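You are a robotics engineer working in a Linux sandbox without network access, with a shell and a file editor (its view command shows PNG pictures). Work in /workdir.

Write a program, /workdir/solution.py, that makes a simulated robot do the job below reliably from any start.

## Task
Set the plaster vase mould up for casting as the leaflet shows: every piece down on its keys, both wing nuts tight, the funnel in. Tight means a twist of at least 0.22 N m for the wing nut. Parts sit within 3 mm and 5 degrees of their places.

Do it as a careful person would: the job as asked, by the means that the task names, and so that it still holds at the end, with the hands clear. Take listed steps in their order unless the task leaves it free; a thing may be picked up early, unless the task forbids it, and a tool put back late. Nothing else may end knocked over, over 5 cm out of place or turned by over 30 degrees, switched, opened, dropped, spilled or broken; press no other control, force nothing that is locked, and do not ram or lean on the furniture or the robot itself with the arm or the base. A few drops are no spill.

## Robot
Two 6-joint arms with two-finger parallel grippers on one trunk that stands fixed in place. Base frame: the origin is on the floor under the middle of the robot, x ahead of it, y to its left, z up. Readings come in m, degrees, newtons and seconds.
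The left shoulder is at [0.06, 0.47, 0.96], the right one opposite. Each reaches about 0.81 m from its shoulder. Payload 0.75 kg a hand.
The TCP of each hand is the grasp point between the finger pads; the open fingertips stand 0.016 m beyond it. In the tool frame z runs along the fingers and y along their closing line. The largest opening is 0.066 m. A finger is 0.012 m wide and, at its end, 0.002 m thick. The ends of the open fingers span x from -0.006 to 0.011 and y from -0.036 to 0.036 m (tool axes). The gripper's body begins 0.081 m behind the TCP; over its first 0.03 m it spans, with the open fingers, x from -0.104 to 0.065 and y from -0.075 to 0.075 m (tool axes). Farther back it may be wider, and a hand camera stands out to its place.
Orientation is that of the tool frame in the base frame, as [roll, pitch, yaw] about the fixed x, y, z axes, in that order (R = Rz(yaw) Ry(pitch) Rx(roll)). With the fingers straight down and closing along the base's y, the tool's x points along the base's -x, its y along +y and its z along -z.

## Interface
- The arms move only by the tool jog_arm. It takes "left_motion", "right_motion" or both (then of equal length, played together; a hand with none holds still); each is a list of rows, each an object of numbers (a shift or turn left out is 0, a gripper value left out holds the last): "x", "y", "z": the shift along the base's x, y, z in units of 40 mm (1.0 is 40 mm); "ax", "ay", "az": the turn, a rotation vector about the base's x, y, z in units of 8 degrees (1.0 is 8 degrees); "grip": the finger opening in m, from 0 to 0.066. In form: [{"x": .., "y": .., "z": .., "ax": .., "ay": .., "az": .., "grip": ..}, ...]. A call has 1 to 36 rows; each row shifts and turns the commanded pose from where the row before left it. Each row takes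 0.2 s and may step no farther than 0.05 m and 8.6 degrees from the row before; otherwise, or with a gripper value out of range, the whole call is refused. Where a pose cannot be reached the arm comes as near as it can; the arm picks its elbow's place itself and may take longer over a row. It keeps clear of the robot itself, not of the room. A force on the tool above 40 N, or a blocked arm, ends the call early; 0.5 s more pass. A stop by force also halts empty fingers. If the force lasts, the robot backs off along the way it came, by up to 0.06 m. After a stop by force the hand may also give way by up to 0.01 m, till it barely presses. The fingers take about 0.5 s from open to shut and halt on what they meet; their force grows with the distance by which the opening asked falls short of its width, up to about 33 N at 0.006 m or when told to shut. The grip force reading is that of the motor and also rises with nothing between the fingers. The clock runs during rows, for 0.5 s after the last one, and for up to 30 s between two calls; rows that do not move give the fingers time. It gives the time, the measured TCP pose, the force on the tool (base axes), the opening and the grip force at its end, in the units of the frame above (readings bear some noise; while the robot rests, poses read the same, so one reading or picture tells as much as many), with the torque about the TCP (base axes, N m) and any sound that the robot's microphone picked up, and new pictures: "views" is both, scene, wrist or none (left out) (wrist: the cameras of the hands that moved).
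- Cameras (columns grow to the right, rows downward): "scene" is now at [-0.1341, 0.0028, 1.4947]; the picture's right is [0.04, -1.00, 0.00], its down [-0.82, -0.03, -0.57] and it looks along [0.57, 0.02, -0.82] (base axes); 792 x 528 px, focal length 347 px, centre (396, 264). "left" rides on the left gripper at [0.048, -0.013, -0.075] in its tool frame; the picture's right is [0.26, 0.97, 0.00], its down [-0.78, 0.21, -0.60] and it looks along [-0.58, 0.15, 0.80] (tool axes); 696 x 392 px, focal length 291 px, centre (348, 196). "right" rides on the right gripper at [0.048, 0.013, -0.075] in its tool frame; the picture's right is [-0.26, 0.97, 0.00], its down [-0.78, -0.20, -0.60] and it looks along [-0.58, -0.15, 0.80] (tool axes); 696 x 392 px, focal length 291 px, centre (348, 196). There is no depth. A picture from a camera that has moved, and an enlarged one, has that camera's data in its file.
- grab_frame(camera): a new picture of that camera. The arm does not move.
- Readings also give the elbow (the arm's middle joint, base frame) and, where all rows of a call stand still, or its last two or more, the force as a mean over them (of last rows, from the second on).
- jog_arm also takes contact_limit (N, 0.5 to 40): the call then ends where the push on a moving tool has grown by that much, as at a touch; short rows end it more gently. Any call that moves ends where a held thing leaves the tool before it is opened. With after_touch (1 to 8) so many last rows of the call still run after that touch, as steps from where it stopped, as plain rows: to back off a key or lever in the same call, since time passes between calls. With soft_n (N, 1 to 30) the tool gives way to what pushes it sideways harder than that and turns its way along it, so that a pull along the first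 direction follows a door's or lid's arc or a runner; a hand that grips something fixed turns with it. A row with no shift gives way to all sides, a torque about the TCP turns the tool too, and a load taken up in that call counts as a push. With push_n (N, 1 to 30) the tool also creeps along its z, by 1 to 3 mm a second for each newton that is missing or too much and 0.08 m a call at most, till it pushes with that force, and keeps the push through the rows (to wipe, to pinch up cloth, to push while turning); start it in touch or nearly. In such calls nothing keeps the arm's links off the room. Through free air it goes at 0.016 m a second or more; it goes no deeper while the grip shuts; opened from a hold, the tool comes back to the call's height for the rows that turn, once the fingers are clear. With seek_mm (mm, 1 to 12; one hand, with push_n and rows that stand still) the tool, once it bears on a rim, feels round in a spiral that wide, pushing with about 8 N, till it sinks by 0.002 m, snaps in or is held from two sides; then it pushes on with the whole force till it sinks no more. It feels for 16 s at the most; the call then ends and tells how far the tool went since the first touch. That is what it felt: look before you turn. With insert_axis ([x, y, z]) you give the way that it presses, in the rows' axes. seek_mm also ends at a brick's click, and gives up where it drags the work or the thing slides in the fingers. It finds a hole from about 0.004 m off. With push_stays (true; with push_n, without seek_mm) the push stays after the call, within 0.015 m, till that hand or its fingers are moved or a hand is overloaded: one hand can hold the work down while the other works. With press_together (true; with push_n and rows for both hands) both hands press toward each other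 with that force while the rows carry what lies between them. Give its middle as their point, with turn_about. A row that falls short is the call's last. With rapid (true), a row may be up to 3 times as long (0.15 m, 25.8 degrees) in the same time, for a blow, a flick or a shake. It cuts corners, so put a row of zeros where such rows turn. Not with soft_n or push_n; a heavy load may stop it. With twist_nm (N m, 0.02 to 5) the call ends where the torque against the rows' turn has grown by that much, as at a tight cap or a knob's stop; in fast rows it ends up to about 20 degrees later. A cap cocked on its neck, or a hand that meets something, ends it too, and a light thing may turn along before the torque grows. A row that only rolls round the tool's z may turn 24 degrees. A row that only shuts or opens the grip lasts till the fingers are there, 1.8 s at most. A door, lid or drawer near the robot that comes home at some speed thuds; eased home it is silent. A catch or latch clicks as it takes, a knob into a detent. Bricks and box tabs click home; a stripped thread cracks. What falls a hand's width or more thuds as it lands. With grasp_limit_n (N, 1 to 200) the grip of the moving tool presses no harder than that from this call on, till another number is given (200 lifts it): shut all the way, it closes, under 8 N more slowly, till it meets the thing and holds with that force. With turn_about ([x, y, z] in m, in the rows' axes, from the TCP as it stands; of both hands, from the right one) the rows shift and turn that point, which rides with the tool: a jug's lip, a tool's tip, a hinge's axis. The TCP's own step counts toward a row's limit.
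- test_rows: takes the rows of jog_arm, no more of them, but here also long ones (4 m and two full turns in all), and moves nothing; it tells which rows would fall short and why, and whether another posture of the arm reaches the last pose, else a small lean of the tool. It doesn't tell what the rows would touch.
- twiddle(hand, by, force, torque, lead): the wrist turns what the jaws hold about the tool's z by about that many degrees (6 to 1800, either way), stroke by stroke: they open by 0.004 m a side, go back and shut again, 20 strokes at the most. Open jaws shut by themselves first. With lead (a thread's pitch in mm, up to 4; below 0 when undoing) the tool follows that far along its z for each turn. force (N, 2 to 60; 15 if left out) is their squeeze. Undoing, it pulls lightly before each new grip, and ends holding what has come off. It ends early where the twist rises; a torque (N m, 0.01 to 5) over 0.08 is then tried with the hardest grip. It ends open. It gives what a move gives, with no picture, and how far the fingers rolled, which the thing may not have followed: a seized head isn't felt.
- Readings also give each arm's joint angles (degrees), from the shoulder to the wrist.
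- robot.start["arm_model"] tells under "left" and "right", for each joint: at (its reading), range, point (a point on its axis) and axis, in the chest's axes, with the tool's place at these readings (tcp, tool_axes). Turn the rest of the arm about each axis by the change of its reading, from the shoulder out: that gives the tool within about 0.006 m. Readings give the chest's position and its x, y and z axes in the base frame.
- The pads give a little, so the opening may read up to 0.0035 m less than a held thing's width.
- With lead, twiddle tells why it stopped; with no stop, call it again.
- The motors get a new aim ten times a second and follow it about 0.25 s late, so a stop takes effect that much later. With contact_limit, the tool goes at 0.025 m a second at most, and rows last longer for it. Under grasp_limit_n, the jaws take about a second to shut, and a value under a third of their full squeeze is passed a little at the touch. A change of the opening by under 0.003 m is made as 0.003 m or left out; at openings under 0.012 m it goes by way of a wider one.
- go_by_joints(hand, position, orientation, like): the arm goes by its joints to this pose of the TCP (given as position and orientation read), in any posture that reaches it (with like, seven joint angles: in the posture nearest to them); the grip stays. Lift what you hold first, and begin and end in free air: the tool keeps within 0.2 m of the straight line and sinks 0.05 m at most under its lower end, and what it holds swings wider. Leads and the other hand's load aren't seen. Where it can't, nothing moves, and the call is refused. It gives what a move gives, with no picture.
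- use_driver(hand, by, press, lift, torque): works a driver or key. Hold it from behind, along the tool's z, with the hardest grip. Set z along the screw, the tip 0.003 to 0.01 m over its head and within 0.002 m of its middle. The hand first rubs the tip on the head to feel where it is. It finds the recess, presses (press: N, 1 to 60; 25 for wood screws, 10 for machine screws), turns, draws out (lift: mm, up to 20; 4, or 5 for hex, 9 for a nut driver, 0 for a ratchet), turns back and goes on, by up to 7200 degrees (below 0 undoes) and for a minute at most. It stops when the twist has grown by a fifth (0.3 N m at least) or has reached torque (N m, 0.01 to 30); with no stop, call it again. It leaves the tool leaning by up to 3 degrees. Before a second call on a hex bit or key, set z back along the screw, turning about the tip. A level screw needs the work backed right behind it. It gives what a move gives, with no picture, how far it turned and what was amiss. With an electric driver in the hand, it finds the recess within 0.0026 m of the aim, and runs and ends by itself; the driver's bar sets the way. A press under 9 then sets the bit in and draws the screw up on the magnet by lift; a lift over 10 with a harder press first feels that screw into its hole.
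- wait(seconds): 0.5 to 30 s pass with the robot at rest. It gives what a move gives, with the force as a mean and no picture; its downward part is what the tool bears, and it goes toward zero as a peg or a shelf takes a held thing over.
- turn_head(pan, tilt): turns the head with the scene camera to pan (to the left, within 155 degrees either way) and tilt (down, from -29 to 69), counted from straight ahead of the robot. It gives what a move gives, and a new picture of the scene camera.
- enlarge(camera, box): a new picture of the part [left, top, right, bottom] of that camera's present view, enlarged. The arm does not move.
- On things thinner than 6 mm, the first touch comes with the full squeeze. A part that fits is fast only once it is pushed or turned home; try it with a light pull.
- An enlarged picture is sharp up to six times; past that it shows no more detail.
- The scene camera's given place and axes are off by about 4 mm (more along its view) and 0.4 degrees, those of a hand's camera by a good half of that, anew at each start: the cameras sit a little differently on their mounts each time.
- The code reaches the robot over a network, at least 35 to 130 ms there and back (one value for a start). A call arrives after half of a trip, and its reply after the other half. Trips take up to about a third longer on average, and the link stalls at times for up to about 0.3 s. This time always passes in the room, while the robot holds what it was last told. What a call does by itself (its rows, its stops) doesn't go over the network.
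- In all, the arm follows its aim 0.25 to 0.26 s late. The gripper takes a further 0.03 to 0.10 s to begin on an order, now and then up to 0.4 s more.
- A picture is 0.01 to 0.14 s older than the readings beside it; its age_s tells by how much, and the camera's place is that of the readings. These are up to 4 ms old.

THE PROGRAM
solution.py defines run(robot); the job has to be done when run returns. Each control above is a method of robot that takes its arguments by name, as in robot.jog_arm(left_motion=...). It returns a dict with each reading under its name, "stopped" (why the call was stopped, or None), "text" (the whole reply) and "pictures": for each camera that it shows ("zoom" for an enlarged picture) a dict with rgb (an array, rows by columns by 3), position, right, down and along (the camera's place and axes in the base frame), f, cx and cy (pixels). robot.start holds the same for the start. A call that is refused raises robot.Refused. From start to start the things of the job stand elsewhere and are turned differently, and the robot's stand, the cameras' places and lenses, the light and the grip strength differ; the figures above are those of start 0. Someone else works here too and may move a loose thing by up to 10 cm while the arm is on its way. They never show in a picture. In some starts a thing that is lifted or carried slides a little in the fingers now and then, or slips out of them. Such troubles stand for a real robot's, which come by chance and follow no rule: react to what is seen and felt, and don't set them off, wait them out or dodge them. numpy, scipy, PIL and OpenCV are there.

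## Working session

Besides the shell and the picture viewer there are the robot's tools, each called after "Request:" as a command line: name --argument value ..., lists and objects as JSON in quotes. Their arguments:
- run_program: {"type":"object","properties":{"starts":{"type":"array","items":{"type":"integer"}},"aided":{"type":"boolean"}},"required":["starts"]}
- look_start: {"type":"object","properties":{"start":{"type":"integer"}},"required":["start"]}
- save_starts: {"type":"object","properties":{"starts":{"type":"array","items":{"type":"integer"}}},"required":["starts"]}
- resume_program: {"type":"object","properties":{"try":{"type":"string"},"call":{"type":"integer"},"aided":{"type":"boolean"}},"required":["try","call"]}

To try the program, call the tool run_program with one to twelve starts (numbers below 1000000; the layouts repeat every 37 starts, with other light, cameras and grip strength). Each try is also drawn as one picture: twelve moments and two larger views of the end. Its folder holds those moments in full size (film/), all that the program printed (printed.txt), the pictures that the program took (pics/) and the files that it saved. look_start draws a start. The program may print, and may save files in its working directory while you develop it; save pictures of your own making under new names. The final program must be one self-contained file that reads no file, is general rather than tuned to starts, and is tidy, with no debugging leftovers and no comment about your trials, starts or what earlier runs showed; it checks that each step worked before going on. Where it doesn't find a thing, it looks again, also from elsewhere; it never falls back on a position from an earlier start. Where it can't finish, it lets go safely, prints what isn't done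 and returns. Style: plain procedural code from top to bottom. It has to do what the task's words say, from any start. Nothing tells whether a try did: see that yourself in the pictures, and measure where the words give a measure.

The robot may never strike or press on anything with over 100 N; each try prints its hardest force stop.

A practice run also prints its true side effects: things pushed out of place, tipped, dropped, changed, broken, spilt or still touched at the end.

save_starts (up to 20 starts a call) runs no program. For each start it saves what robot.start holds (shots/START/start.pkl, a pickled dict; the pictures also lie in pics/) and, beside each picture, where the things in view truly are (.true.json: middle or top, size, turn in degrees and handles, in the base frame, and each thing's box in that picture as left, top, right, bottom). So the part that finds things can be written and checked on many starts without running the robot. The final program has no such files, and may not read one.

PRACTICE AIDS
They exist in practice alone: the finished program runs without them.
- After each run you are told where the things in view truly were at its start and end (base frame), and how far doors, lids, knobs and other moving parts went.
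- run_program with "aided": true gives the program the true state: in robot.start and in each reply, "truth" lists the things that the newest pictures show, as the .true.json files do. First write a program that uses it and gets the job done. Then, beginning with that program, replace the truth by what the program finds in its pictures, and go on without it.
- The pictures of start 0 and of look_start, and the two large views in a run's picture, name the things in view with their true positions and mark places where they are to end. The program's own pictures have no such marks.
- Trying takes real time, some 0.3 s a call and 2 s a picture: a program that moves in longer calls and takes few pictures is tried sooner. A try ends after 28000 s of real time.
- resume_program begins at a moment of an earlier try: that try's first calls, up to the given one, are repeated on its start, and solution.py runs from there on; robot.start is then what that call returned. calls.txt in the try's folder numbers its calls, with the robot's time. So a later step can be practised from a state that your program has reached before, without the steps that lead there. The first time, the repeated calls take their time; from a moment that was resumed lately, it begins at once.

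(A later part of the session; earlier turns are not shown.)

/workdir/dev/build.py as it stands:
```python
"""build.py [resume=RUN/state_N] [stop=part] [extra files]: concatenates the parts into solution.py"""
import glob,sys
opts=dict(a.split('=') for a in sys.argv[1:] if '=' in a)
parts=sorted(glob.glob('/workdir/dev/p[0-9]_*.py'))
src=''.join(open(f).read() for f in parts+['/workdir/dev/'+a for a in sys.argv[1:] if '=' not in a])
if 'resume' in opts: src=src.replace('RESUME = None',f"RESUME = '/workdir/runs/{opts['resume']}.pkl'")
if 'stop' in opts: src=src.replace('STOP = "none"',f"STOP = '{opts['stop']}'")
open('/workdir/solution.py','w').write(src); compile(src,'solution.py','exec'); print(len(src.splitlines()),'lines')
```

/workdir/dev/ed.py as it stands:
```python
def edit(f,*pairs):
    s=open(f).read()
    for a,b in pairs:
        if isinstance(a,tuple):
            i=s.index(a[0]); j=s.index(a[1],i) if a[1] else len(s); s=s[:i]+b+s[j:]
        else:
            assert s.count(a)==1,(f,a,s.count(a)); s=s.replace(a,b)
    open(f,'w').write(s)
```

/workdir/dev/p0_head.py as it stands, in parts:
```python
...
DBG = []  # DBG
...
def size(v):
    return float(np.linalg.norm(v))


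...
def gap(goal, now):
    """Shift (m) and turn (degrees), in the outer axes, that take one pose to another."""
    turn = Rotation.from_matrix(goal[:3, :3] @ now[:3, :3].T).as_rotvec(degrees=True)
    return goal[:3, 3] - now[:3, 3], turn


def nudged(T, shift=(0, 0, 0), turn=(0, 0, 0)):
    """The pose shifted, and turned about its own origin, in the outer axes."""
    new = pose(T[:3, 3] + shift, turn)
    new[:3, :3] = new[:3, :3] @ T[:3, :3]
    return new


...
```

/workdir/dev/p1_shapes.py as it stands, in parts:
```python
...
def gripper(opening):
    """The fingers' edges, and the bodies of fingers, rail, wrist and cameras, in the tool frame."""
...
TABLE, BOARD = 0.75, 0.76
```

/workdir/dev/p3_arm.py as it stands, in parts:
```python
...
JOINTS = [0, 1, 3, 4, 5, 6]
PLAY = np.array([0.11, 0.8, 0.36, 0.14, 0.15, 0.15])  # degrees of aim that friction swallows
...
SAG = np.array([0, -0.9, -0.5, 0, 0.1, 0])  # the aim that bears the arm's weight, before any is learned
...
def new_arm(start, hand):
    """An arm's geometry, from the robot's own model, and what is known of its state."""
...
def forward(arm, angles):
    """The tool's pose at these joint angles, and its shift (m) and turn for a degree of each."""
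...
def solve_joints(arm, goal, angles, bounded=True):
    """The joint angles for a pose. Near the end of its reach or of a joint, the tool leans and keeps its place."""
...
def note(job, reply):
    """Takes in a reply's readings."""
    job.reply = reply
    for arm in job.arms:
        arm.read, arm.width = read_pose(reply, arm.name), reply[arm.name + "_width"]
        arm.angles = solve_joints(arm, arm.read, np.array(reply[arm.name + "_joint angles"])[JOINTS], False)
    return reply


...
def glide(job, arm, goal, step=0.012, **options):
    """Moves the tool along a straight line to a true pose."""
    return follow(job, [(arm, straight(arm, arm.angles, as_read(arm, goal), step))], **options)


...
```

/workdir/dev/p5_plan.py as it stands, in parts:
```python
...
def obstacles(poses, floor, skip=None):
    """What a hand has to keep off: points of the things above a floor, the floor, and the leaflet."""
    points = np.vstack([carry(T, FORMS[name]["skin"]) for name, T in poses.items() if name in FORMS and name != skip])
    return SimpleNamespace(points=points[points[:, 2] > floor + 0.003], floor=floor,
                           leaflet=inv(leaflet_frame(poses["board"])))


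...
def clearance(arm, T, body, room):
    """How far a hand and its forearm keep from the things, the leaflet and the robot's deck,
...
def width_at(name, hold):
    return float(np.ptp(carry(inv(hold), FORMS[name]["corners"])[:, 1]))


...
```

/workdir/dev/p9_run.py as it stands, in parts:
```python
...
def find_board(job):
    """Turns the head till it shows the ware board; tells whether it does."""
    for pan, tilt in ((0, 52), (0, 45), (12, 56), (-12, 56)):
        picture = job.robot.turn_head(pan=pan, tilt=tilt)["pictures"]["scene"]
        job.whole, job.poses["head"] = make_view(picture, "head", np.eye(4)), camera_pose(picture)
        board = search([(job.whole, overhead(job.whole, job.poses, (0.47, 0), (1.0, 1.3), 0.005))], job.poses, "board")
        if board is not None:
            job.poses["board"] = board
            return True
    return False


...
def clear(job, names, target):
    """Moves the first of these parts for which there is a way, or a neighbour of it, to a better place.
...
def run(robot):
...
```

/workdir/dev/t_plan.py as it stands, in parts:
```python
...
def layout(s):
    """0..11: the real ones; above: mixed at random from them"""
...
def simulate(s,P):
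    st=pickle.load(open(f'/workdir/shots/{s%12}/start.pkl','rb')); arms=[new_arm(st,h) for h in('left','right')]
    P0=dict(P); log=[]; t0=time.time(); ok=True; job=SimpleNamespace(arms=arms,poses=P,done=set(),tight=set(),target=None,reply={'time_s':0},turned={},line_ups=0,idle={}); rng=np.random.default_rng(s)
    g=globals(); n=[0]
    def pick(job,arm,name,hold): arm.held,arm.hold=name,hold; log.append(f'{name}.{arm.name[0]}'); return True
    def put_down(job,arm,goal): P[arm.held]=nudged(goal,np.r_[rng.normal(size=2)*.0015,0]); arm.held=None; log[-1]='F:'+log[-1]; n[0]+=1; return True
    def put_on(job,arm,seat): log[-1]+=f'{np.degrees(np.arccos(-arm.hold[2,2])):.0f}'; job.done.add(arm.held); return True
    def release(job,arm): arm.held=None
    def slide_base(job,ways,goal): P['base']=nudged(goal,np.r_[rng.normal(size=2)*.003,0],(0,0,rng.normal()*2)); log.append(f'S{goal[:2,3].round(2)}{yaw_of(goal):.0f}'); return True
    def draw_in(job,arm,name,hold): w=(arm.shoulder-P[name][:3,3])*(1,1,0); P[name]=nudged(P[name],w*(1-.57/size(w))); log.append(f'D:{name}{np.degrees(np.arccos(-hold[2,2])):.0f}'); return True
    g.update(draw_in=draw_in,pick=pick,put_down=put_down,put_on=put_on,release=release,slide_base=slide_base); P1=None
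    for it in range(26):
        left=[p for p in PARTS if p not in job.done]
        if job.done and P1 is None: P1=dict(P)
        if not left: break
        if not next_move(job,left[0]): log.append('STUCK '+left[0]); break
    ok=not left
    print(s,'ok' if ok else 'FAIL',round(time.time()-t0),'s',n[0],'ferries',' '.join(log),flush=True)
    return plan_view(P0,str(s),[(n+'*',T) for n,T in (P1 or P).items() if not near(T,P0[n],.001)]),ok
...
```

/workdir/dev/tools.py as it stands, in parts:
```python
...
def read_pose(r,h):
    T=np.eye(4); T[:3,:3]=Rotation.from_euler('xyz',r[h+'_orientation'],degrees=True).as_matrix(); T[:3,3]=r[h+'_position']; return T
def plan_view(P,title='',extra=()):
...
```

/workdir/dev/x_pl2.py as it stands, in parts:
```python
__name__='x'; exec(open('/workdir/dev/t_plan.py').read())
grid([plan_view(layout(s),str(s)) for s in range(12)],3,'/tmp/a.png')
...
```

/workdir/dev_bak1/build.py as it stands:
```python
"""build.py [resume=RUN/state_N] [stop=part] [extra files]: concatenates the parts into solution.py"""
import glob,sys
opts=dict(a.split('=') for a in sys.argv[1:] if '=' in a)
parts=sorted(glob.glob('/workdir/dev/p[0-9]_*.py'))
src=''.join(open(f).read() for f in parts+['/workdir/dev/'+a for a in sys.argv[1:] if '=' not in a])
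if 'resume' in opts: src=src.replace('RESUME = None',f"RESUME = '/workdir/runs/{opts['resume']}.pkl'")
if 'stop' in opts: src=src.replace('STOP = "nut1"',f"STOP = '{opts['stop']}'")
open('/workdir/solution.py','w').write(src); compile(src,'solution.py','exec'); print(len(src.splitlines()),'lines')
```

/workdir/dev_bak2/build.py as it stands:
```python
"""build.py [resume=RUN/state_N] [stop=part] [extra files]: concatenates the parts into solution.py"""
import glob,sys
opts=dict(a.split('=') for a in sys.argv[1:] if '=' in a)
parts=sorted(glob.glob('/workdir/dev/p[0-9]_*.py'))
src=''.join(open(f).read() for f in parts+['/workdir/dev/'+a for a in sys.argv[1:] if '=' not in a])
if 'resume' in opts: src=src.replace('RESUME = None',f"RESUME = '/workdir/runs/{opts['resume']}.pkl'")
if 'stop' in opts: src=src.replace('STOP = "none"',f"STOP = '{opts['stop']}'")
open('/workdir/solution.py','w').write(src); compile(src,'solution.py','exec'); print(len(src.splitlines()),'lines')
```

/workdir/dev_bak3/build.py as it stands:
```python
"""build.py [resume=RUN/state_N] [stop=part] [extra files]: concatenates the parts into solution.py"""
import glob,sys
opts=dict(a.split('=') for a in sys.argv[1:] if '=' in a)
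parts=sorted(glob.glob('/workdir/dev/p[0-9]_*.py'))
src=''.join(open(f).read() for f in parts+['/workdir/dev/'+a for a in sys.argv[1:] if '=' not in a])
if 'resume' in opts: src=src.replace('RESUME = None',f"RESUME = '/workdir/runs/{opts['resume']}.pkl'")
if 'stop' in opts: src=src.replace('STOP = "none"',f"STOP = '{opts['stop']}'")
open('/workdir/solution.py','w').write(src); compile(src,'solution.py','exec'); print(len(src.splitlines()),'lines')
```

Request:
run_program --starts '[37,38,39,40,41,42,43,44,45,46,47,48]' --aided true

```text
start 37: the program crashed; ended at 0 s after 0 calls; force stops 0; side effects: none; picture: runs/022_start37/film.png
truly, at the start (base frame, m): mould clamp base middle [0.53, 0.08, 0.834], turned -90.0 degrees; white mould foot middle [0.39, 0.28, 0.772], turned -90.0 degrees; blue mould half middle [0.49, 0.26, 0.781], turned -90.0 degrees; blue mould half middle [0.59, 0.36, 0.781], turned 0.0 degrees; pink mould half middle [0.59, 0.26, 0.781], turned 90.0 degrees; pink mould half middle [0.49, 0.36, 0.781], turned 0.0 degrees; yellow mould top middle [0.377, -0.235, 0.768], turned -159.0 degrees; wooden clamp bar middle [0.336, 0.045, 0.766], turned -101.0 degrees; green slip funnel middle [0.578, -0.129, 0.786], turned -4.0 degrees; wing nut middle [0.598, -0.072, 0.77], turned 29.0 degrees; wing nut middle [0.337, -0.111, 0.77], turned -37.0 degrees; mould ware board middle [0.49, 0.08, 0.763], turned -90.0 degrees
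truly, at the end (base frame, m): mould clamp base middle [0.53, 0.08, 0.834], turned -90.0 degrees; white mould foot middle [0.39, 0.28, 0.772], turned -90.0 degrees; blue mould half middle [0.49, 0.26, 0.781], turned -90.0 degrees; blue mould half middle [0.59, 0.36, 0.781], turned 0.0 degrees; pink mould half middle [0.59, 0.26, 0.781], turned 90.0 degrees; pink mould half middle [0.49, 0.36, 0.781], turned 0.0 degrees; yellow mould top middle [0.377, -0.235, 0.768], turned -159.0 degrees; wooden clamp bar middle [0.336, 0.045, 0.766], turned -101.0 degrees; green slip funnel middle [0.578, -0.129, 0.786], turned -4.0 degrees; wing nut middle [0.598, -0.072, 0.77], turned 29.0 degrees; wing nut middle [0.337, -0.111, 0.77], turned -37.0 degrees; mould ware board middle [0.49, 0.08, 0.763], turned -90.0 degrees
Traceback (most recent call last):
  File "solution.py", line 1948, in run
    park(job, arm)
    ~~~~^^^^^^^^^^
  File "solution.py", line 1455, in park
    if not (travel(job, arm, home) or travel(job, arm, home)):
            ~~~~~~^^^^^^^^^^^^^^^^
  File "solution.py", line 1444, in travel
    down = straight(arm, end, raised(goal, height - goal[2, 3]))[::-1] * (height > goal[2, 3] + 0.001) + [end]
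           ~~~~~~~~~~~~~~~~~~~~~~~~~~~~~~~~~~~~~~~~~~~~~~~~~~~~~~~~~~~~^~~~~~~~~~~~~~~~~~~~~~~~~~~~~~~
TypeError: can't multiply sequence by non-int of type 'numpy.bool'

start 38: the program crashed; ended at 0 s after 0 calls; force stops 0; side effects: none; picture: runs/022_start38/film.png
truly, at the start (base frame, m): mould clamp base middle [0.526, 0.091, 0.834], turned -90.0 degrees; white mould foot middle [0.342, 0.229, 0.772], turned -64.0 degrees; blue mould half middle [0.485, 0.27, 0.781], turned -90.0 degrees; blue mould half middle [0.584, 0.371, 0.781], turned 0.0 degrees; pink mould half middle [0.585, 0.271, 0.781], turned 90.0 degrees; pink mould half middle [0.484, 0.37, 0.781], turned 0.0 degrees; yellow mould top middle [0.585, -0.206, 0.768], turned -3.0 degrees; wooden clamp bar middle [0.334, 0.017, 0.766], turned -98.0 degrees; green slip funnel middle [0.597, -0.062, 0.786], turned -77.0 degrees; wing nut middle [0.427, -0.095, 0.77], turned 151.0 degrees; wing nut middle [0.473, -0.211, 0.77], turned -8.0 degrees; mould ware board middle [0.486, 0.09, 0.763], turned -90.0 degrees
truly, at the end (base frame, m): mould clamp base middle [0.526, 0.091, 0.834], turned -90.0 degrees; white mould foot middle [0.342, 0.229, 0.772], turned -64.0 degrees; blue mould half middle [0.485, 0.27, 0.781], turned -90.0 degrees; blue mould half middle [0.584, 0.371, 0.781], turned 0.0 degrees; pink mould half middle [0.585, 0.271, 0.781], turned 90.0 degrees; pink mould half middle [0.484, 0.37, 0.781], turned 0.0 degrees; yellow mould top middle [0.585, -0.206, 0.768], turned -3.0 degrees; wooden clamp bar middle [0.334, 0.017, 0.766], turned -98.0 degrees; green slip funnel middle [0.597, -0.062, 0.786], turned -77.0 degrees; wing nut middle [0.427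, -0.095, 0.77], turned 151.0 degrees; wing nut middle [0.473, -0.211, 0.77], turned -8.0 degrees; mould ware board middle [0.486, 0.09, 0.763], turned -90.0 degrees
Traceback (most recent call last):
  File "solution.py", line 1948, in run
    park(job, arm)
    ~~~~^^^^^^^^^^
  File "solution.py", line 1455, in park
    if not (travel(job, arm, home) or travel(job, arm, home)):
            ~~~~~~^^^^^^^^^^^^^^^^
  File "solution.py", line 1444, in travel
    down = straight(arm, end, raised(goal, height - goal[2, 3]))[::-1] * (height > goal[2, 3] + 0.001) + [end]
           ~~~~~~~~~~~~~~~~~~~~~~~~~~~~~~~~~~~~~~~~~~~~~~~~~~~~~~~~~~~~^~~~~~~~~~~~~~~~~~~~~~~~~~~~~~~
TypeError: can't multiply sequence by non-int of type 'numpy.bool'

start 39: the program crashed; ended at 0 s after 0 calls; force stops 0; side effects: none; picture: runs/022_start39/film.png
truly, at the start (base frame, m): mould clamp base middle [0.53, 0.08, 0.834], turned -90.0 degrees; white mould foot middle [0.367, 0.248, 0.772], turned 87.0 degrees; blue mould half middle [0.49, 0.26, 0.781], turned -90.0 degrees; blue mould half middle [0.59, 0.36, 0.781], turned 0.0 degrees; pink mould half middle [0.59, 0.26, 0.781], turned 90.0 degrees; pink mould half middle [0.49, 0.36, 0.781], turned 0.0 degrees; yellow mould top middle [0.636, -0.18, 0.768], turned -178.0 degrees; wooden clamp bar middle [0.39, 0.08, 0.766], turned -90.0 degrees; green slip funnel middle [0.432, -0.143, 0.786], turned 59.0 degrees; wing nut middle [0.541, -0.215, 0.77], turned 87.0 degrees; wing nut middle [0.441, -0.209, 0.77], turned -148.0 degrees; mould ware board middle [0.49, 0.08, 0.763], turned -90.0 degrees
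truly, at the end (base frame, m): mould clamp base middle [0.53, 0.08, 0.834], turned -90.0 degrees; white mould foot middle [0.367, 0.248, 0.772], turned 87.0 degrees; blue mould half middle [0.49, 0.26, 0.781], turned -90.0 degrees; blue mould half middle [0.59, 0.36, 0.781], turned 0.0 degrees; pink mould half middle [0.59, 0.26, 0.781], turned 90.0 degrees; pink mould half middle [0.49, 0.36, 0.781], turned 0.0 degrees; yellow mould top middle [0.636, -0.18, 0.768], turned -178.0 degrees; wooden clamp bar middle [0.39, 0.08, 0.766], turned -90.0 degrees; green slip funnel middle [0.432, -0.143, 0.786], turned 59.0 degrees; wing nut middle [0.541, -0.215, 0.77], turned 87.0 degrees; wing nut middle [0.441, -0.209, 0.77], turned -148.0 degrees; mould ware board middle [0.49, 0.08, 0.763], turned -90.0 degrees
Traceback (most recent call last):
  File "solution.py", line 1948, in run
    park(job, arm)
    ~~~~^^^^^^^^^^
  File "solution.py", line 1455, in park
    if not (travel(job, arm, home) or travel(job, arm, home)):
            ~~~~~~^^^^^^^^^^^^^^^^
  File "solution.py", line 1444, in travel
    down = straight(arm, end, raised(goal, height - goal[2, 3]))[::-1] * (height > goal[2, 3] + 0.001) + [end]
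           ~~~~~~~~~~~~~~~~~~~~~~~~~~~~~~~~~~~~~~~~~~~~~~~~~~~~~~~~~~~~^~~~~~~~~~~~~~~~~~~~~~~~~~~~~~~
TypeError: can't multiply sequence by non-int of type 'numpy.bool'

start 40: the program crashed; ended at 0 s after 0 calls; force stops 0; side effects: none; picture: runs/022_start40/film.png
truly, at the start (base frame, m): mould clamp base middle [0.469, -0.032, 0.834], turned -15.0 degrees; white mould foot middle [0.324, 0.138, 0.772], turned -90.0 degrees; blue mould half middle [0.424, 0.118, 0.781], turned -90.0 degrees; blue mould half middle [0.523, 0.219, 0.781], turned 0.0 degrees; pink mould half middle [0.524, 0.119, 0.781], turned 90.0 degrees; pink mould half middle [0.423, 0.218, 0.781], turned 0.0 degrees; yellow mould top middle [0.521, -0.359, 0.768], turned 134.0 degrees; wooden clamp bar middle [0.325, -0.062, 0.766], turned -90.0 degrees; green slip funnel middle [0.339, -0.393, 0.786], turned -174.0 degrees; wing nut middle [0.28, -0.357, 0.77], turned -107.0 degrees; wing nut middle [0.414, -0.359, 0.77], turned -105.0 degrees; mould ware board middle [0.425, -0.062, 0.763], turned -90.0 degrees; mould leaflet middle [0.737, -0.022, 0.883], turned -90.0 degrees
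truly, at the end (base frame, m): mould clamp base middle [0.469, -0.032, 0.834], turned -15.0 degrees; white mould foot middle [0.324, 0.138, 0.772], turned -90.0 degrees; blue mould half middle [0.424, 0.118, 0.781], turned -90.0 degrees; blue mould half middle [0.523, 0.219, 0.781], turned 0.0 degrees; pink mould half middle [0.524, 0.119, 0.781], turned 90.0 degrees; pink mould half middle [0.423, 0.218, 0.781], turned 0.0 degrees; yellow mould top middle [0.521, -0.359, 0.768], turned 134.0 degrees; wooden clamp bar middle [0.325, -0.062, 0.766], turned -90.0 degrees; green slip funnel middle [0.339, -0.393, 0.786], turned -174.0 degrees; wing nut middle [0.28, -0.357, 0.77], turned -107.0 degrees; wing nut middle [0.414, -0.359, 0.77], turned -105.0 degrees; mould ware board middle [0.425, -0.062, 0.763], turned -90.0 degrees; mould leaflet middle [0.737, -0.022, 0.883], turned -90.0 degrees
Traceback (most recent call last):
  File "solution.py", line 1948, in run
    park(job, arm)
    ~~~~^^^^^^^^^^
  File "solution.py", line 1455, in park
    if not (travel(job, arm, home) or travel(job, arm, home)):
            ~~~~~~^^^^^^^^^^^^^^^^
  File "solution.py", line 1444, in travel
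    down = straight(arm, end, raised(goal, height - goal[2, 3]))[::-1] * (height > goal[2, 3] + 0.001) + [end]
           ~~~~~~~~~~~~~~~~~~~~~~~~~~~~~~~~~~~~~~~~~~~~~~~~~~~~~~~~~~~~^~~~~~~~~~~~~~~~~~~~~~~~~~~~~~~
TypeError: can't multiply sequence by non-int of type 'numpy.bool'

start 41: the program crashed; ended at 0 s after 0 calls; force stops 0; side effects: none; picture: runs/022_start41/film.png
truly, at the start (base frame, m): mould clamp base middle [0.53, 0.08, 0.834], turned -90.0 degrees; white mould foot middle [0.39, 0.28, 0.772], turned -90.0 degrees; blue mould half middle [0.49, 0.26, 0.781], turned -90.0 degrees; blue mould half middle [0.59, 0.36, 0.781], turned 0.0 degrees; pink mould half middle [0.59, 0.26, 0.781], turned 90.0 degrees; pink mould half middle [0.49, 0.36, 0.781], turned 0.0 degrees; yellow mould top middle [0.59, -0.12, 0.768], turned -90.0 degrees; wooden clamp bar middle [0.39, 0.08, 0.766], turned -90.0 degrees; green slip funnel middle [0.32, 0.044, 0.776], turned 51.0 degrees; wing nut middle [0.379, -0.166, 0.77], turned -27.0 degrees; wing nut middle [0.444, -0.227, 0.77], turned -22.0 degrees; mould ware board middle [0.49, 0.08, 0.763], turned -90.0 degrees
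truly, at the end (base frame, m): mould clamp base middle [0.53, 0.08, 0.834], turned -90.0 degrees; white mould foot middle [0.39, 0.28, 0.772], turned -90.0 degrees; blue mould half middle [0.49, 0.26, 0.781], turned -90.0 degrees; blue mould half middle [0.59, 0.36, 0.781], turned 0.0 degrees; pink mould half middle [0.59, 0.26, 0.781], turned 90.0 degrees; pink mould half middle [0.49, 0.36, 0.781], turned 0.0 degrees; yellow mould top middle [0.59, -0.12, 0.768], turned -90.0 degrees; wooden clamp bar middle [0.39, 0.08, 0.766], turned -90.0 degrees; green slip funnel middle [0.32, 0.044, 0.776], turned 51.0 degrees; wing nut middle [0.379, -0.166, 0.77], turned -27.0 degrees; wing nut middle [0.444, -0.227, 0.77], turned -22.0 degrees; mould ware board middle [0.49, 0.08, 0.763], turned -90.0 degrees
Traceback (most recent call last):
  File "solution.py", line 1948, in run
    park(job, arm)
    ~~~~^^^^^^^^^^
  File "solution.py", line 1455, in park
    if not (travel(job, arm, home) or travel(job, arm, home)):
            ~~~~~~^^^^^^^^^^^^^^^^
  File "solution.py", line 1444, in travel
    down = straight(arm, end, raised(goal, height - goal[2, 3]))[::-1] * (height > goal[2, 3] + 0.001) + [end]
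           ~~~~~~~~~~~~~~~~~~~~~~~~~~~~~~~~~~~~~~~~~~~~~~~~~~~~~~~~~~~~^~~~~~~~~~~~~~~~~~~~~~~~~~~~~~~
TypeError: can't multiply sequence by non-int of type 'numpy.bool'

start 42: the program crashed; ended at 0 s after 0 calls; force stops 0; side effects: none; picture: runs/022_start42/film.png
truly, at the start (base frame, m): mould clamp base middle [0.434, 0.064, 0.834], turned -90.0 degrees; white mould foot middle [0.307, 0.374, 0.772], turned 85.0 degrees; blue mould half middle [0.428, 0.26, 0.781], turned -90.0 degrees; blue mould half middle [0.528, 0.36, 0.781], turned 0.0 degrees; pink mould half middle [0.528, 0.26, 0.781], turned 90.0 degrees; pink mould half middle [0.428, 0.36, 0.781], turned 0.0 degrees; yellow mould top middle [0.441, -0.217, 0.768], turned 172.0 degrees; wooden clamp bar middle [0.298, 0.107, 0.766], turned -95.0 degrees; green slip funnel middle [0.426, -0.087, 0.786], turned 31.0 degrees; wing nut middle [0.523, -0.074, 0.77], turned 145.0 degrees; wing nut middle [0.337, -0.057, 0.77], turned 149.0 degrees; mould ware board middle [0.428, 0.08, 0.763], turned -90.0 degrees; mould leaflet middle [0.721, 0.099, 0.883], turned -88.0 degrees
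truly, at the end (base frame, m): mould clamp base middle [0.434, 0.064, 0.834], turned -90.0 degrees; white mould foot middle [0.307, 0.374, 0.772], turned 85.0 degrees; blue mould half middle [0.428, 0.26, 0.781], turned -90.0 degrees; blue mould half middle [0.528, 0.36, 0.781], turned 0.0 degrees; pink mould half middle [0.528, 0.26, 0.781], turned 90.0 degrees; pink mould half middle [0.428, 0.36, 0.781], turned 0.0 degrees; yellow mould top middle [0.441, -0.217, 0.768], turned 172.0 degrees; wooden clamp bar middle [0.298, 0.107, 0.766], turned -95.0 degrees; green slip funnel middle [0.426, -0.087, 0.786], turned 31.0 degrees; wing nut middle [0.523, -0.074, 0.77], turned 145.0 degrees; wing nut middle [0.337, -0.057, 0.77], turned 149.0 degrees; mould ware board middle [0.428, 0.08, 0.763], turned -90.0 degrees; mould leaflet middle [0.721, 0.099, 0.883], turned -88.0 degrees
Traceback (most recent call last):
  File "solution.py", line 1948, in run
    park(job, arm)
    ~~~~^^^^^^^^^^
  File "solution.py", line 1455, in park
    if not (travel(job, arm, home) or travel(job, arm, home)):
            ~~~~~~^^^^^^^^^^^^^^^^
  File "solution.py", line 1444, in travel
    down = straight(arm, end, raised(goal, height - goal[2, 3]))[::-1] * (height > goal[2, 3] + 0.001) + [end]
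           ~~~~~~~~~~~~~~~~~~~~~~~~~~~~~~~~~~~~~~~~~~~~~~~~~~~~~~~~~~~~^~~~~~~~~~~~~~~~~~~~~~~~~~~~~~~
TypeError: can't multiply sequence by non-int of type 'numpy.bool'

start 43: the program crashed; ended at 0 s after 0 calls; force stops 0; side effects: none; picture: runs/022_start43/film.png
truly, at the start (base frame, m): mould clamp base middle [0.515, 0.108, 0.834], turned -90.0 degrees; white mould foot middle [0.335, 0.276, 0.772], turned -62.0 degrees; blue mould half middle [0.477, 0.288, 0.781], turned -90.0 degrees; blue mould half middle [0.577, 0.388, 0.781], turned 0.0 degrees; pink mould half middle [0.577, 0.288, 0.781], turned 90.0 degrees; pink mould half middle [0.477, 0.389, 0.781], turned 0.0 degrees; yellow mould top middle [0.558, -0.194, 0.768], turned 12.0 degrees; wooden clamp bar middle [0.422, -0.097, 0.766], turned 87.0 degrees; green slip funnel middle [0.317, -0.085, 0.786], turned 75.0 degrees; wing nut middle [0.343, -0.199, 0.77], turned -158.0 degrees; wing nut middle [0.372, 0.017, 0.77], turned 108.0 degrees; mould ware board middle [0.475, 0.109, 0.763], turned -90.0 degrees
truly, at the end (base frame, m): mould clamp base middle [0.515, 0.108, 0.834], turned -90.0 degrees; white mould foot middle [0.335, 0.276, 0.772], turned -62.0 degrees; blue mould half middle [0.477, 0.288, 0.781], turned -90.0 degrees; blue mould half middle [0.577, 0.388, 0.781], turned 0.0 degrees; pink mould half middle [0.577, 0.288, 0.781], turned 90.0 degrees; pink mould half middle [0.477, 0.389, 0.781], turned 0.0 degrees; yellow mould top middle [0.558, -0.194, 0.768], turned 12.0 degrees; wooden clamp bar middle [0.422, -0.097, 0.766], turned 87.0 degrees; green slip funnel middle [0.317, -0.085, 0.786], turned 75.0 degrees; wing nut middle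 [0.343, -0.199, 0.77], turned -158.0 degrees; wing nut middle [0.372, 0.017, 0.77], turned 108.0 degrees; mould ware board middle [0.475, 0.109, 0.763], turned -90.0 degrees
Traceback (most recent call last):
  File "solution.py", line 1948, in run
    park(job, arm)
    ~~~~^^^^^^^^^^
  File "solution.py", line 1455, in park
    if not (travel(job, arm, home) or travel(job, arm, home)):
            ~~~~~~^^^^^^^^^^^^^^^^
  File "solution.py", line 1444, in travel
    down = straight(arm, end, raised(goal, height - goal[2, 3]))[::-1] * (height > goal[2, 3] + 0.001) + [end]
           ~~~~~~~~~~~~~~~~~~~~~~~~~~~~~~~~~~~~~~~~~~~~~~~~~~~~~~~~~~~~^~~~~~~~~~~~~~~~~~~~~~~~~~~~~~~
TypeError: can't multiply sequence by non-int of type 'numpy.bool'

start 44: the program crashed; ended at 0 s after 0 calls; force stops 0; side effects: none; picture: runs/022_start44/film.png
truly, at the start (base frame, m): mould clamp base middle [0.475, -0.056, 0.834], turned -90.0 degrees; white mould foot middle [0.328, 0.191, 0.772], turned 89.0 degrees; blue mould half middle [0.434, 0.123, 0.781], turned -90.0 degrees; blue mould half middle [0.534, 0.224, 0.781], turned 0.0 degrees; pink mould half middle [0.534, 0.124, 0.781], turned 90.0 degrees; pink mould half middle [0.434, 0.223, 0.781], turned 0.0 degrees; yellow mould top middle [0.56, -0.336, 0.768], turned 86.0 degrees; wooden clamp bar middle [0.335, -0.033, 0.766], turned 121.0 degrees; green slip funnel middle [0.446, -0.316, 0.786], turned -14.0 degrees; wing nut middle [0.572, -0.162, 0.77], turned 129.0 degrees; wing nut middle [0.569, -0.091, 0.77], turned -157.0 degrees; mould ware board middle [0.435, -0.057, 0.763], turned -90.0 degrees
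truly, at the end (base frame, m): mould clamp base middle [0.475, -0.056, 0.834], turned -90.0 degrees; white mould foot middle [0.328, 0.191, 0.772], turned 89.0 degrees; blue mould half middle [0.434, 0.123, 0.781], turned -90.0 degrees; blue mould half middle [0.534, 0.224, 0.781], turned 0.0 degrees; pink mould half middle [0.534, 0.124, 0.781], turned 90.0 degrees; pink mould half middle [0.434, 0.223, 0.781], turned 0.0 degrees; yellow mould top middle [0.56, -0.336, 0.768], turned 86.0 degrees; wooden clamp bar middle [0.335, -0.033, 0.766], turned 121.0 degrees; green slip funnel middle [0.446, -0.316, 0.786], turned -14.0 degrees; wing nut middle [0.572, -0.162, 0.77], turned 129.0 degrees; wing nut middle [0.569, -0.091, 0.77], turned -157.0 degrees; mould ware board middle [0.435, -0.057, 0.763], turned -90.0 degrees
Traceback (most recent call last):
  File "solution.py", line 1948, in run
    park(job, arm)
    ~~~~^^^^^^^^^^
  File "solution.py", line 1455, in park
    if not (travel(job, arm, home) or travel(job, arm, home)):
            ~~~~~~^^^^^^^^^^^^^^^^
  File "solution.py", line 1444, in travel
    down = straight(arm, end, raised(goal, height - goal[2, 3]))[::-1] * (height > goal[2, 3] + 0.001) + [end]
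           ~~~~~~~~~~~~~~~~~~~~~~~~~~~~~~~~~~~~~~~~~~~~~~~~~~~~~~~~~~~~^~~~~~~~~~~~~~~~~~~~~~~~~~~~~~~
TypeError: can't multiply sequence by non-int of type 'numpy.bool'

start 45: the program crashed; ended at 0 s after 0 calls; force stops 0; side effects: none; picture: runs/022_start45/film.png
truly, at the start (base frame, m): mould clamp base middle [0.478, 0.008, 0.834], turned 96.0 degrees; white mould foot middle [0.358, 0.321, 0.772], turned 158.0 degrees; blue mould half middle [0.485, 0.201, 0.781], turned -91.0 degrees; blue mould half middle [0.587, 0.299, 0.781], turned -1.0 degrees; pink mould half middle [0.585, 0.199, 0.781], turned 89.0 degrees; pink mould half middle [0.487, 0.301, 0.781], turned -1.0 degrees; yellow mould top middle [0.576, -0.181, 0.768], turned -91.0 degrees; wooden clamp bar middle [0.357, 0.104, 0.766], turned -95.0 degrees; green slip funnel middle [0.411, -0.147, 0.786], turned 34.0 degrees; wing nut middle [0.322, -0.236, 0.77], turned 120.0 degrees; wing nut middle [0.495, -0.251, 0.77], turned -13.0 degrees; mould ware board middle [0.48, 0.021, 0.763], turned -91.0 degrees
truly, at the end (base frame, m): mould clamp base middle [0.478, 0.008, 0.834], turned 96.0 degrees; white mould foot middle [0.358, 0.321, 0.772], turned 158.0 degrees; blue mould half middle [0.485, 0.201, 0.781], turned -91.0 degrees; blue mould half middle [0.587, 0.299, 0.781], turned -1.0 degrees; pink mould half middle [0.585, 0.199, 0.781], turned 89.0 degrees; pink mould half middle [0.487, 0.301, 0.781], turned -1.0 degrees; yellow mould top middle [0.576, -0.181, 0.768], turned -91.0 degrees; wooden clamp bar middle [0.357, 0.104, 0.766], turned -95.0 degrees; green slip funnel middle [0.411, -0.147, 0.786], turned 34.0 degrees; wing nut middle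 [0.322, -0.236, 0.77], turned 120.0 degrees; wing nut middle [0.495, -0.251, 0.77], turned -13.0 degrees; mould ware board middle [0.48, 0.021, 0.763], turned -91.0 degrees
Traceback (most recent call last):
  File "solution.py", line 1948, in run
    park(job, arm)
    ~~~~^^^^^^^^^^
  File "solution.py", line 1455, in park
    if not (travel(job, arm, home) or travel(job, arm, home)):
            ~~~~~~^^^^^^^^^^^^^^^^
  File "solution.py", line 1444, in travel
    down = straight(arm, end, raised(goal, height - goal[2, 3]))[::-1] * (height > goal[2, 3] + 0.001) + [end]
           ~~~~~~~~~~~~~~~~~~~~~~~~~~~~~~~~~~~~~~~~~~~~~~~~~~~~~~~~~~~~^~~~~~~~~~~~~~~~~~~~~~~~~~~~~~~
TypeError: can't multiply sequence by non-int of type 'numpy.bool'

start 46: the program crashed; ended at 0 s after 0 calls; force stops 0; side effects: none; picture: runs/022_start46/film.png
truly, at the start (base frame, m): mould clamp base middle [0.48, -0.07, 0.834], turned -90.0 degrees; white mould foot middle [0.322, 0.141, 0.772], turned 101.0 degrees; blue mould half middle [0.44, 0.11, 0.781], turned -90.0 degrees; blue mould half middle [0.54, 0.21, 0.781], turned 0.0 degrees; pink mould half middle [0.54, 0.11, 0.781], turned 90.0 degrees; pink mould half middle [0.44, 0.21, 0.781], turned 0.0 degrees; yellow mould top middle [0.342, -0.393, 0.768], turned -171.0 degrees; wooden clamp bar middle [0.328, -0.058, 0.766], turned -56.0 degrees; green slip funnel middle [0.453, -0.394, 0.786], turned -163.0 degrees; wing nut middle [0.296, -0.321, 0.77], turned -41.0 degrees; wing nut middle [0.385, -0.213, 0.77], turned -164.0 degrees; mould ware board middle [0.44, -0.07, 0.763], turned -90.0 degrees
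truly, at the end (base frame, m): mould clamp base middle [0.48, -0.07, 0.834], turned -90.0 degrees; white mould foot middle [0.322, 0.141, 0.772], turned 101.0 degrees; blue mould half middle [0.44, 0.11, 0.781], turned -90.0 degrees; blue mould half middle [0.54, 0.21, 0.781], turned 0.0 degrees; pink mould half middle [0.54, 0.11, 0.781], turned 90.0 degrees; pink mould half middle [0.44, 0.21, 0.781], turned 0.0 degrees; yellow mould top middle [0.342, -0.393, 0.768], turned -171.0 degrees; wooden clamp bar middle [0.328, -0.058, 0.766], turned -56.0 degrees; green slip funnel middle [0.453, -0.394, 0.786], turned -163.0 degrees; wing nut middle [0.296, -0.321, 0.77], turned -41.0 degrees; wing nut middle [0.385, -0.213, 0.77], turned -164.0 degrees; mould ware board middle [0.44, -0.07, 0.763], turned -90.0 degrees
Traceback (most recent call last):
  File "solution.py", line 1948, in run
    park(job, arm)
    ~~~~^^^^^^^^^^
  File "solution.py", line 1455, in park
    if not (travel(job, arm, home) or travel(job, arm, home)):
            ~~~~~~^^^^^^^^^^^^^^^^
  File "solution.py", line 1444, in travel
    down = straight(arm, end, raised(goal, height - goal[2, 3]))[::-1] * (height > goal[2, 3] + 0.001) + [end]
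           ~~~~~~~~~~~~~~~~~~~~~~~~~~~~~~~~~~~~~~~~~~~~~~~~~~~~~~~~~~~~^~~~~~~~~~~~~~~~~~~~~~~~~~~~~~~
TypeError: can't multiply sequence by non-int of type 'numpy.bool'

start 47: the program crashed; ended at 0 s after 0 calls; force stops 0; side effects: none; picture: runs/022_start47/film.png
truly, at the start (base frame, m): mould clamp base middle [0.471, 0.04, 0.834], turned -90.0 degrees; white mould foot middle [0.286, 0.264, 0.772], turned 78.0 degrees; blue mould half middle [0.429, 0.219, 0.781], turned -90.0 degrees; blue mould half middle [0.529, 0.32, 0.781], turned 0.0 degrees; pink mould half middle [0.529, 0.22, 0.781], turned 90.0 degrees; pink mould half middle [0.429, 0.319, 0.781], turned 0.0 degrees; yellow mould top middle [0.521, -0.258, 0.768], turned -103.0 degrees; wooden clamp bar middle [0.358, 0.055, 0.766], turned 89.0 degrees; green slip funnel middle [0.605, -0.228, 0.776], turned 18.0 degrees; wing nut middle [0.291, 0.054, 0.77], turned 160.0 degrees; wing nut middle [0.289, -0.138, 0.77], turned 110.0 degrees; mould ware board middle [0.431, 0.039, 0.763], turned -90.0 degrees; mould leaflet middle [0.715, 0.046, 0.883], turned -88.0 degrees
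truly, at the end (base frame, m): mould clamp base middle [0.471, 0.04, 0.834], turned -90.0 degrees; white mould foot middle [0.286, 0.264, 0.772], turned 78.0 degrees; blue mould half middle [0.429, 0.219, 0.781], turned -90.0 degrees; blue mould half middle [0.529, 0.32, 0.781], turned 0.0 degrees; pink mould half middle [0.529, 0.22, 0.781], turned 90.0 degrees; pink mould half middle [0.429, 0.319, 0.781], turned 0.0 degrees; yellow mould top middle [0.521, -0.258, 0.768], turned -103.0 degrees; wooden clamp bar middle [0.358, 0.055, 0.766], turned 89.0 degrees; green slip funnel middle [0.605, -0.228, 0.776], turned 18.0 degrees; wing nut middle [0.291, 0.054, 0.77], turned 160.0 degrees; wing nut middle [0.289, -0.138, 0.77], turned 110.0 degrees; mould ware board middle [0.431, 0.039, 0.763], turned -90.0 degrees; mould leaflet middle [0.715, 0.046, 0.883], turned -88.0 degrees
Traceback (most recent call last):
  File "solution.py", line 1948, in run
    park(job, arm)
    ~~~~^^^^^^^^^^
  File "solution.py", line 1455, in park
    if not (travel(job, arm, home) or travel(job, arm, home)):
            ~~~~~~^^^^^^^^^^^^^^^^
  File "solution.py", line 1444, in travel
    down = straight(arm, end, raised(goal, height - goal[2, 3]))[::-1] * (height > goal[2, 3] + 0.001) + [end]
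           ~~~~~~~~~~~~~~~~~~~~~~~~~~~~~~~~~~~~~~~~~~~~~~~~~~~~~~~~~~~~^~~~~~~~~~~~~~~~~~~~~~~~~~~~~~~
TypeError: can't multiply sequence by non-int of type 'numpy.bool'

start 48: the program crashed; ended at 0 s after 0 calls; force stops 0; side effects: none; picture: runs/022_start48/film.png
truly, at the start (base frame, m): mould clamp base middle [0.526, 0.096, 0.834], turned -90.0 degrees; white mould foot middle [0.389, 0.427, 0.772], turned -94.0 degrees; blue mould half middle [0.487, 0.276, 0.781], turned -90.0 degrees; blue mould half middle [0.588, 0.376, 0.781], turned 0.0 degrees; pink mould half middle [0.587, 0.276, 0.781], turned 90.0 degrees; pink mould half middle [0.488, 0.376, 0.781], turned 0.0 degrees; yellow mould top middle [0.349, -0.223, 0.768], turned -66.0 degrees; wooden clamp bar middle [0.386, 0.097, 0.766], turned -90.0 degrees; green slip funnel middle [0.467, -0.077, 0.786], turned 134.0 degrees; wing nut middle [0.538, -0.183, 0.77], turned -179.0 degrees; wing nut middle [0.466, -0.215, 0.77], turned 170.0 degrees; mould ware board middle [0.486, 0.096, 0.763], turned -90.0 degrees
truly, at the end (base frame, m): mould clamp base middle [0.526, 0.096, 0.834], turned -90.0 degrees; white mould foot middle [0.389, 0.427, 0.772], turned -94.0 degrees; blue mould half middle [0.487, 0.276, 0.781], turned -90.0 degrees; blue mould half middle [0.588, 0.376, 0.781], turned 0.0 degrees; pink mould half middle [0.587, 0.276, 0.781], turned 90.0 degrees; pink mould half middle [0.488, 0.376, 0.781], turned 0.0 degrees; yellow mould top middle [0.349, -0.223, 0.768], turned -66.0 degrees; wooden clamp bar middle [0.386, 0.097, 0.766], turned -90.0 degrees; green slip funnel middle [0.467, -0.077, 0.786], turned 134.0 degrees; wing nut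 middle [0.538, -0.183, 0.77], turned -179.0 degrees; wing nut middle [0.466, -0.215, 0.77], turned 170.0 degrees; mould ware board middle [0.486, 0.096, 0.763], turned -90.0 degrees
Traceback (most recent call last):
  File "solution.py", line 1948, in run
    park(job, arm)
    ~~~~^^^^^^^^^^
  File "solution.py", line 1455, in park
    if not (travel(job, arm, home) or travel(job, arm, home)):
            ~~~~~~^^^^^^^^^^^^^^^^
  File "solution.py", line 1444, in travel
    down = straight(arm, end, raised(goal, height - goal[2, 3]))[::-1] * (height > goal[2, 3] + 0.001) + [end]
           ~~~~~~~~~~~~~~~~~~~~~~~~~~~~~~~~~~~~~~~~~~~~~~~~~~~~~~~~~~~~^~~~~~~~~~~~~~~~~~~~~~~~~~~~~~~
TypeError: can't multiply sequence by non-int of type 'numpy.bool'
```

```bash
cd /workdir/dev; python3 - <<'E'
from ed import edit
edit('p7_handle.py',('''[::-1] * (height > goal[2, 3] + 0.001) + [end]''','''[::-1] + [end]'''))
E
cat > t_mock.py <<'E'
"""t_mock.py N..: runs the whole program on an ideal arm with stubbed sight, to catch exceptions, limits and collisions"""
__name__='x'; exec(open('/workdir/dev/t_plan.py').read())
import tempfile; os.chdir(tempfile.mkdtemp())
class Refused(Exception): pass
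class Mock:
    Refused=Refused
    def __init__(self,s):
        self.start=pickle.load(open(f'/workdir/shots/{s%12}/start.pkl','rb')); self.r={k:v for k,v in self.start.items() if k!='pictures'}
        self.arms={h:new_arm(self.start,h) for h in('left','right')}; self.cmd={h:read_pose(self.start,h) for h in self.arms}
        self.q={h:np.array(self.start[h+'_joint angles'])[JOINTS] for h in self.arms}; self.t=0; self.bad=[]; self.twist=0
    def put(self,h):
        a=self.arms[h]; q=self.q[h]=solve_joints(a,self.cmd[h],self.q[h],False); T=forward(a,q)[0]
        if size(gap(T,self.cmd[h])[0])>.002 or np.any(q<a.limits[:,0]) or np.any(q>a.limits[:,1]): self.bad.append((STEP[0],h,q.round().tolist()))
        q=q-SAG; T=forward(a,q)[0]; job=JOB[0]
        if job and 'base' in job.poses:
            arm=job.arms[h=='right']; c=min(clearance(arm,nudged(T,*arm.error),gripper(arm.width),obstacles({k:v for k,v in job.poses.items()},BOARD-.012,arm.held or TARGET[0] if TARGET[0]!='base' else None)))
            if c<0 and TARGET[0]!='base': self.bad.append((STEP[0],h,'hit',round(c*1000)))
        self.r[h+'_position']=T[:3,3].tolist(); self.r[h+'_orientation']=Rotation.from_matrix(T[:3,:3]).as_euler('xyz',degrees=True).tolist(); self.r[h+'_joint angles']=np.insert(q,2,0).tolist()
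    def jog_arm(self,views=None,left_motion=None,right_motion=None,**o):
        for h,rows in(('left',left_motion),('right',right_motion)):
            for row in rows or []:
                d=np.array([row[k] for k in 'xyz'])*.04; t=np.array([row['a'+k] for k in 'xyz'])*8
                assert size(d)<=.05 and size(t)<=8.6 and len(rows)<=36
                self.cmd[h]=nudged(self.cmd[h],d,t); self.put(h)
                if 'grip' in row: assert 0<=row['grip']<=.066; self.r[h+'_width']=row['grip'] or WIDTH[0]
            self.t+=.2*len(rows or [])
            self.r[h+'_moment']=[0,0,.5 if TIGHT[0] else .04]
        self.t+=.5; return self.r|{'stopped':None,'text':'','time_s':round(self.t)}
    def go_by_joints(self,hand,position,orientation):
        self.cmd[hand]=read_pose({'a_position':position,'a_orientation':orientation},'a'); self.put(hand); return self.r|{'stopped':None,'text':'','time_s':round(self.t)}
JOB=[None]; WIDTH=[0]; TARGET=[None]; TIGHT=[0]; STEP=['']
def find_board(job): job.poses.update(LAY); JOB[0]=job; return True
def survey(job): TARGET[0]=None; return []
def find_mount(job,arm): arm.mount=arm.told_mount
def checkpoint(job,tag): STEP[0]=tag[:12]
def sight_thing(job,arm,name,again): return True
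def sight_load(job,arm,anchors,again): return True
_reach=reach_for
def reach_for(job,arm,name,hold,hover): WIDTH[0]=.007 if name=='base' else width_at(name,hold); TARGET[0]=name; return _reach(job,arm,name,hold,hover)
_work=work_nut
def work_nut(job,name): WIDTH[0]=.018; TARGET[0]=name; TIGHT[0]=name in job.done; return _work(job,name)
_line=line_up
def lower_to(job,arm,T,anchors): glide(job,arm,T@arm.hold,.004); return 0.
_put=put_on
def put_on(job,arm,seat):
    if arm.held=='nut1': job.poses['top']=nudged(job.poses['top'],(.0015,0,0))
    return _put(job,arm,seat)
for s in map(int,sys.argv[1:]):
    LAY=layout(s); JOB[0]=None; m=Mock(s); DBG.clear(); t0=time.time(); print('==',s); run(m)
    print(round(time.time()-t0),'s',[d for d in DBG if d[0] not in ' C' and not d.startswith(('SEAT','FERRY'))]); seen={}
    for b in m.bad: seen.setdefault(b[:2]+(b[2]=='hit',),[]).append(b[2:])
    for k,v in seen.items(): print('  BAD',k,len(v),min(v,key=lambda x:x[-1]) if k[2] else v[len(v)//2])
E
(timeout 570 python3 t_mock.py 0 1 2 3 4 5 > /tmp/k1.txt 2>&1 &); timeout 570 python3 t_mock.py 6 7 8 9 10 11 > /tmp/k2.txt 2>&1; sleep 5; cat /tmp/k1.txt /tmp/k2.txt | cut -c1-260 | head -90
```

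```text
(no output)
```

```bash
cd /workdir/dev; pgrep -af t_mock; timeout 200 python3 -u t_mock.py 5 2>&1 | cut -c1-260 | head -40
```

```text
== 5
Not done: foot, blue1, blue2, pink1, pink2, top, bar, nut1, nut2, funnel.
setbacks 14 rounds 15 t 535
92 s ['SLIDE [0.41 0.09] -110 (array([0.41, 0.09]), -110) 33', 'SETBACK 1 foot 114', 'SETBACK 2 foot 146', 'SETBACK 3 foot 178', 'SETBACK 4 foot 210', 'SETBACK 5 foot 241', 'SETBACK 6 foot 273', 'SETBACK 7 foot 304', 'SETBACK 8 foot 336', 'SETBACK 9 foot 368',
```

```bash
cd /workdir/dev; python3 - <<'E'
from ed import edit
edit('t_mock.py',("class Refused","PLAY=PLAY*0\nclass Refused"),("        if job and 'base' in job.poses:","        self.n=getattr(self,'n',0)+1\n        if job and 'base' in job.poses and self.n%4==0:"))
E
(timeout 570 python3 -u t_mock.py 0 1 2 3 4 5 > /tmp/k1.txt 2>&1 &); timeout 570 python3 -u t_mock.py 6 7 8 9 10 11 > /tmp/k2.txt 2>&1; sleep 5; cat /tmp/k1.txt /tmp/k2.txt | cut -c1-260 | head -90
```

```text
== 0
The mould is set up.
setbacks 0 rounds 20 t 1013
46 s ['SLIDE [0.4  0.04] -90 (array([0.4 , 0.04]), -90) 111', 'LINE UP left [1.5 0. ] [0. 0.] 850', 'LINE UP left [1.5 0. ] [0. 0.] 876', 'LINE UP left [1.5 0. ] [0. 0.] 901']
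== 1
The mould is set up.
setbacks 0 rounds 19 t 996
43 s ['SLIDE [0.4  0.04] -90 (array([0.4 , 0.04]), -90) 72', 'LINE UP left [1.5 0. ] [0. 0.] 825', 'LINE UP left [1.5 0. ] [0. 0.] 851', 'LINE UP left [1.5 0. ] [0. 0.] 877']
== 2
The mould is set up.
setbacks 0 rounds 20 t 1031
46 s ['DRAW', 'SLIDE [0.4  0.01] -90 (array([0.4 , 0.01]), -90) 106', 'LINE UP left [1.5 0. ] [0. 0.] 859', 'LINE UP left [1.5 0. ] [0. 0.] 886', 'LINE UP left [1.5 0. ] [0. 0.] 912']
== 3
The mould is set up.
setbacks 0 rounds 20 t 1032
48 s ['SLIDE [0.39 0.02] 45 (array([0.39, 0.02]), 45) 115', 'LINE UP left [1.5 0. ] [0. 0.] 863', 'LINE UP left [1.5 0. ] [0. 0.] 890', 'LINE UP left [1.5 0. ] [0. 0.] 918']
== 4
The mould is set up.
setbacks 0 rounds 20 t 1012
42 s ['DRAW', 'SLIDE [0.43 0.02] -90 (array([0.43, 0.02]), -90) 106', 'LINE UP left [1.5 0. ] [0. 0.] 846', 'LINE UP left [1.5 0. ] [0. 0.] 873', 'LINE UP left [1.5 0. ] [0. 0.] 899']
== 5
The mould is set up.
setbacks 0 rounds 18 t 924
43 s ['SLIDE [0.41 0.09] -110 (array([0.41, 0.09]), -110) 33', 'LINE UP left [1.5 0. ] [0. 0.] 760', 'LINE UP left [1.5 0. ] [0. 0.] 786', 'LINE UP left [1.5 0. ] [0. 0.] 812']
== 6
The mould is set up.
setbacks 0 rounds 19 t 969
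40 s ['SLIDE [0.43 0.12] -110 (array([0.43, 0.12]), -110) 71', 'LINE UP left [1.5 0. ] [0. 0.] 806', 'LINE UP left [1.5 0. ] [0. 0.] 832', 'LINE UP left [1.5 0. ] [0. 0.] 858']
== 7
The mould is set up.
setbacks 0 rounds 20 t 1018
49 s ['SLIDE [ 0.37 -0.02] -90 (array([ 0.37, -0.02]), -90) 113', 'LINE UP right [1.5 0. ] [0. 0.] 851', 'LINE UP right [1.5 0. ] [0. 0.] 877', 'LINE UP right [1.5 0. ] [0. 0.] 903']
== 8
The mould is set up.
setbacks 0 rounds 20 t 1022
47 s ['SLIDE [0.4 0. ] 96 (array([0.4, 0. ]), 96) 115', 'LINE UP left [1.5 0. ] [0. 0.] 854', 'LINE UP left [1.5 0. ] [0. 0.] 881', 'LINE UP left [1.5 0. ] [0. 0.] 907']
== 9
The mould is set up.
setbacks 0 rounds 20 t 1050
52 s ['SLIDE [ 0.34 -0.04] -90 (array([ 0.34, -0.04]), -90) 117', 'LINE UP right [1.5 0. ] [0. 0.] 880', 'LINE UP right [1.5 0. ] [0. 0.] 906', 'LINE UP right [1.5 0. ] [0. 0.] 933']
== 10
The mould is set up.
setbacks 0 rounds 19 t 978
44 s ['SLIDE [0.43 0.02] -90 (array([0.43, 0.02]), -90) 75', 'LINE UP left [1.5 0. ] [0. 0.] 813', 'LINE UP left [1.5 0. ] [0. 0.] 839', 'LINE UP left [1.5 0. ] [0. 0.] 865']
== 11
The mould is set up.
setbacks 0 rounds 20 t 1029
49 s ['SLIDE [0.4  0.11] -90 (array([0.4 , 0.11]), -90) 119', 'LINE UP left [1.5 0. ] [0. 0.] 867', 'LINE UP left [1.5 0. ] [0. 0.] 893', 'LINE UP left [1.5 0. ] [0. 0.] 918']
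```

```bash
cd /workdir/dev; python3 build.py
```

```text
1965 lines
```

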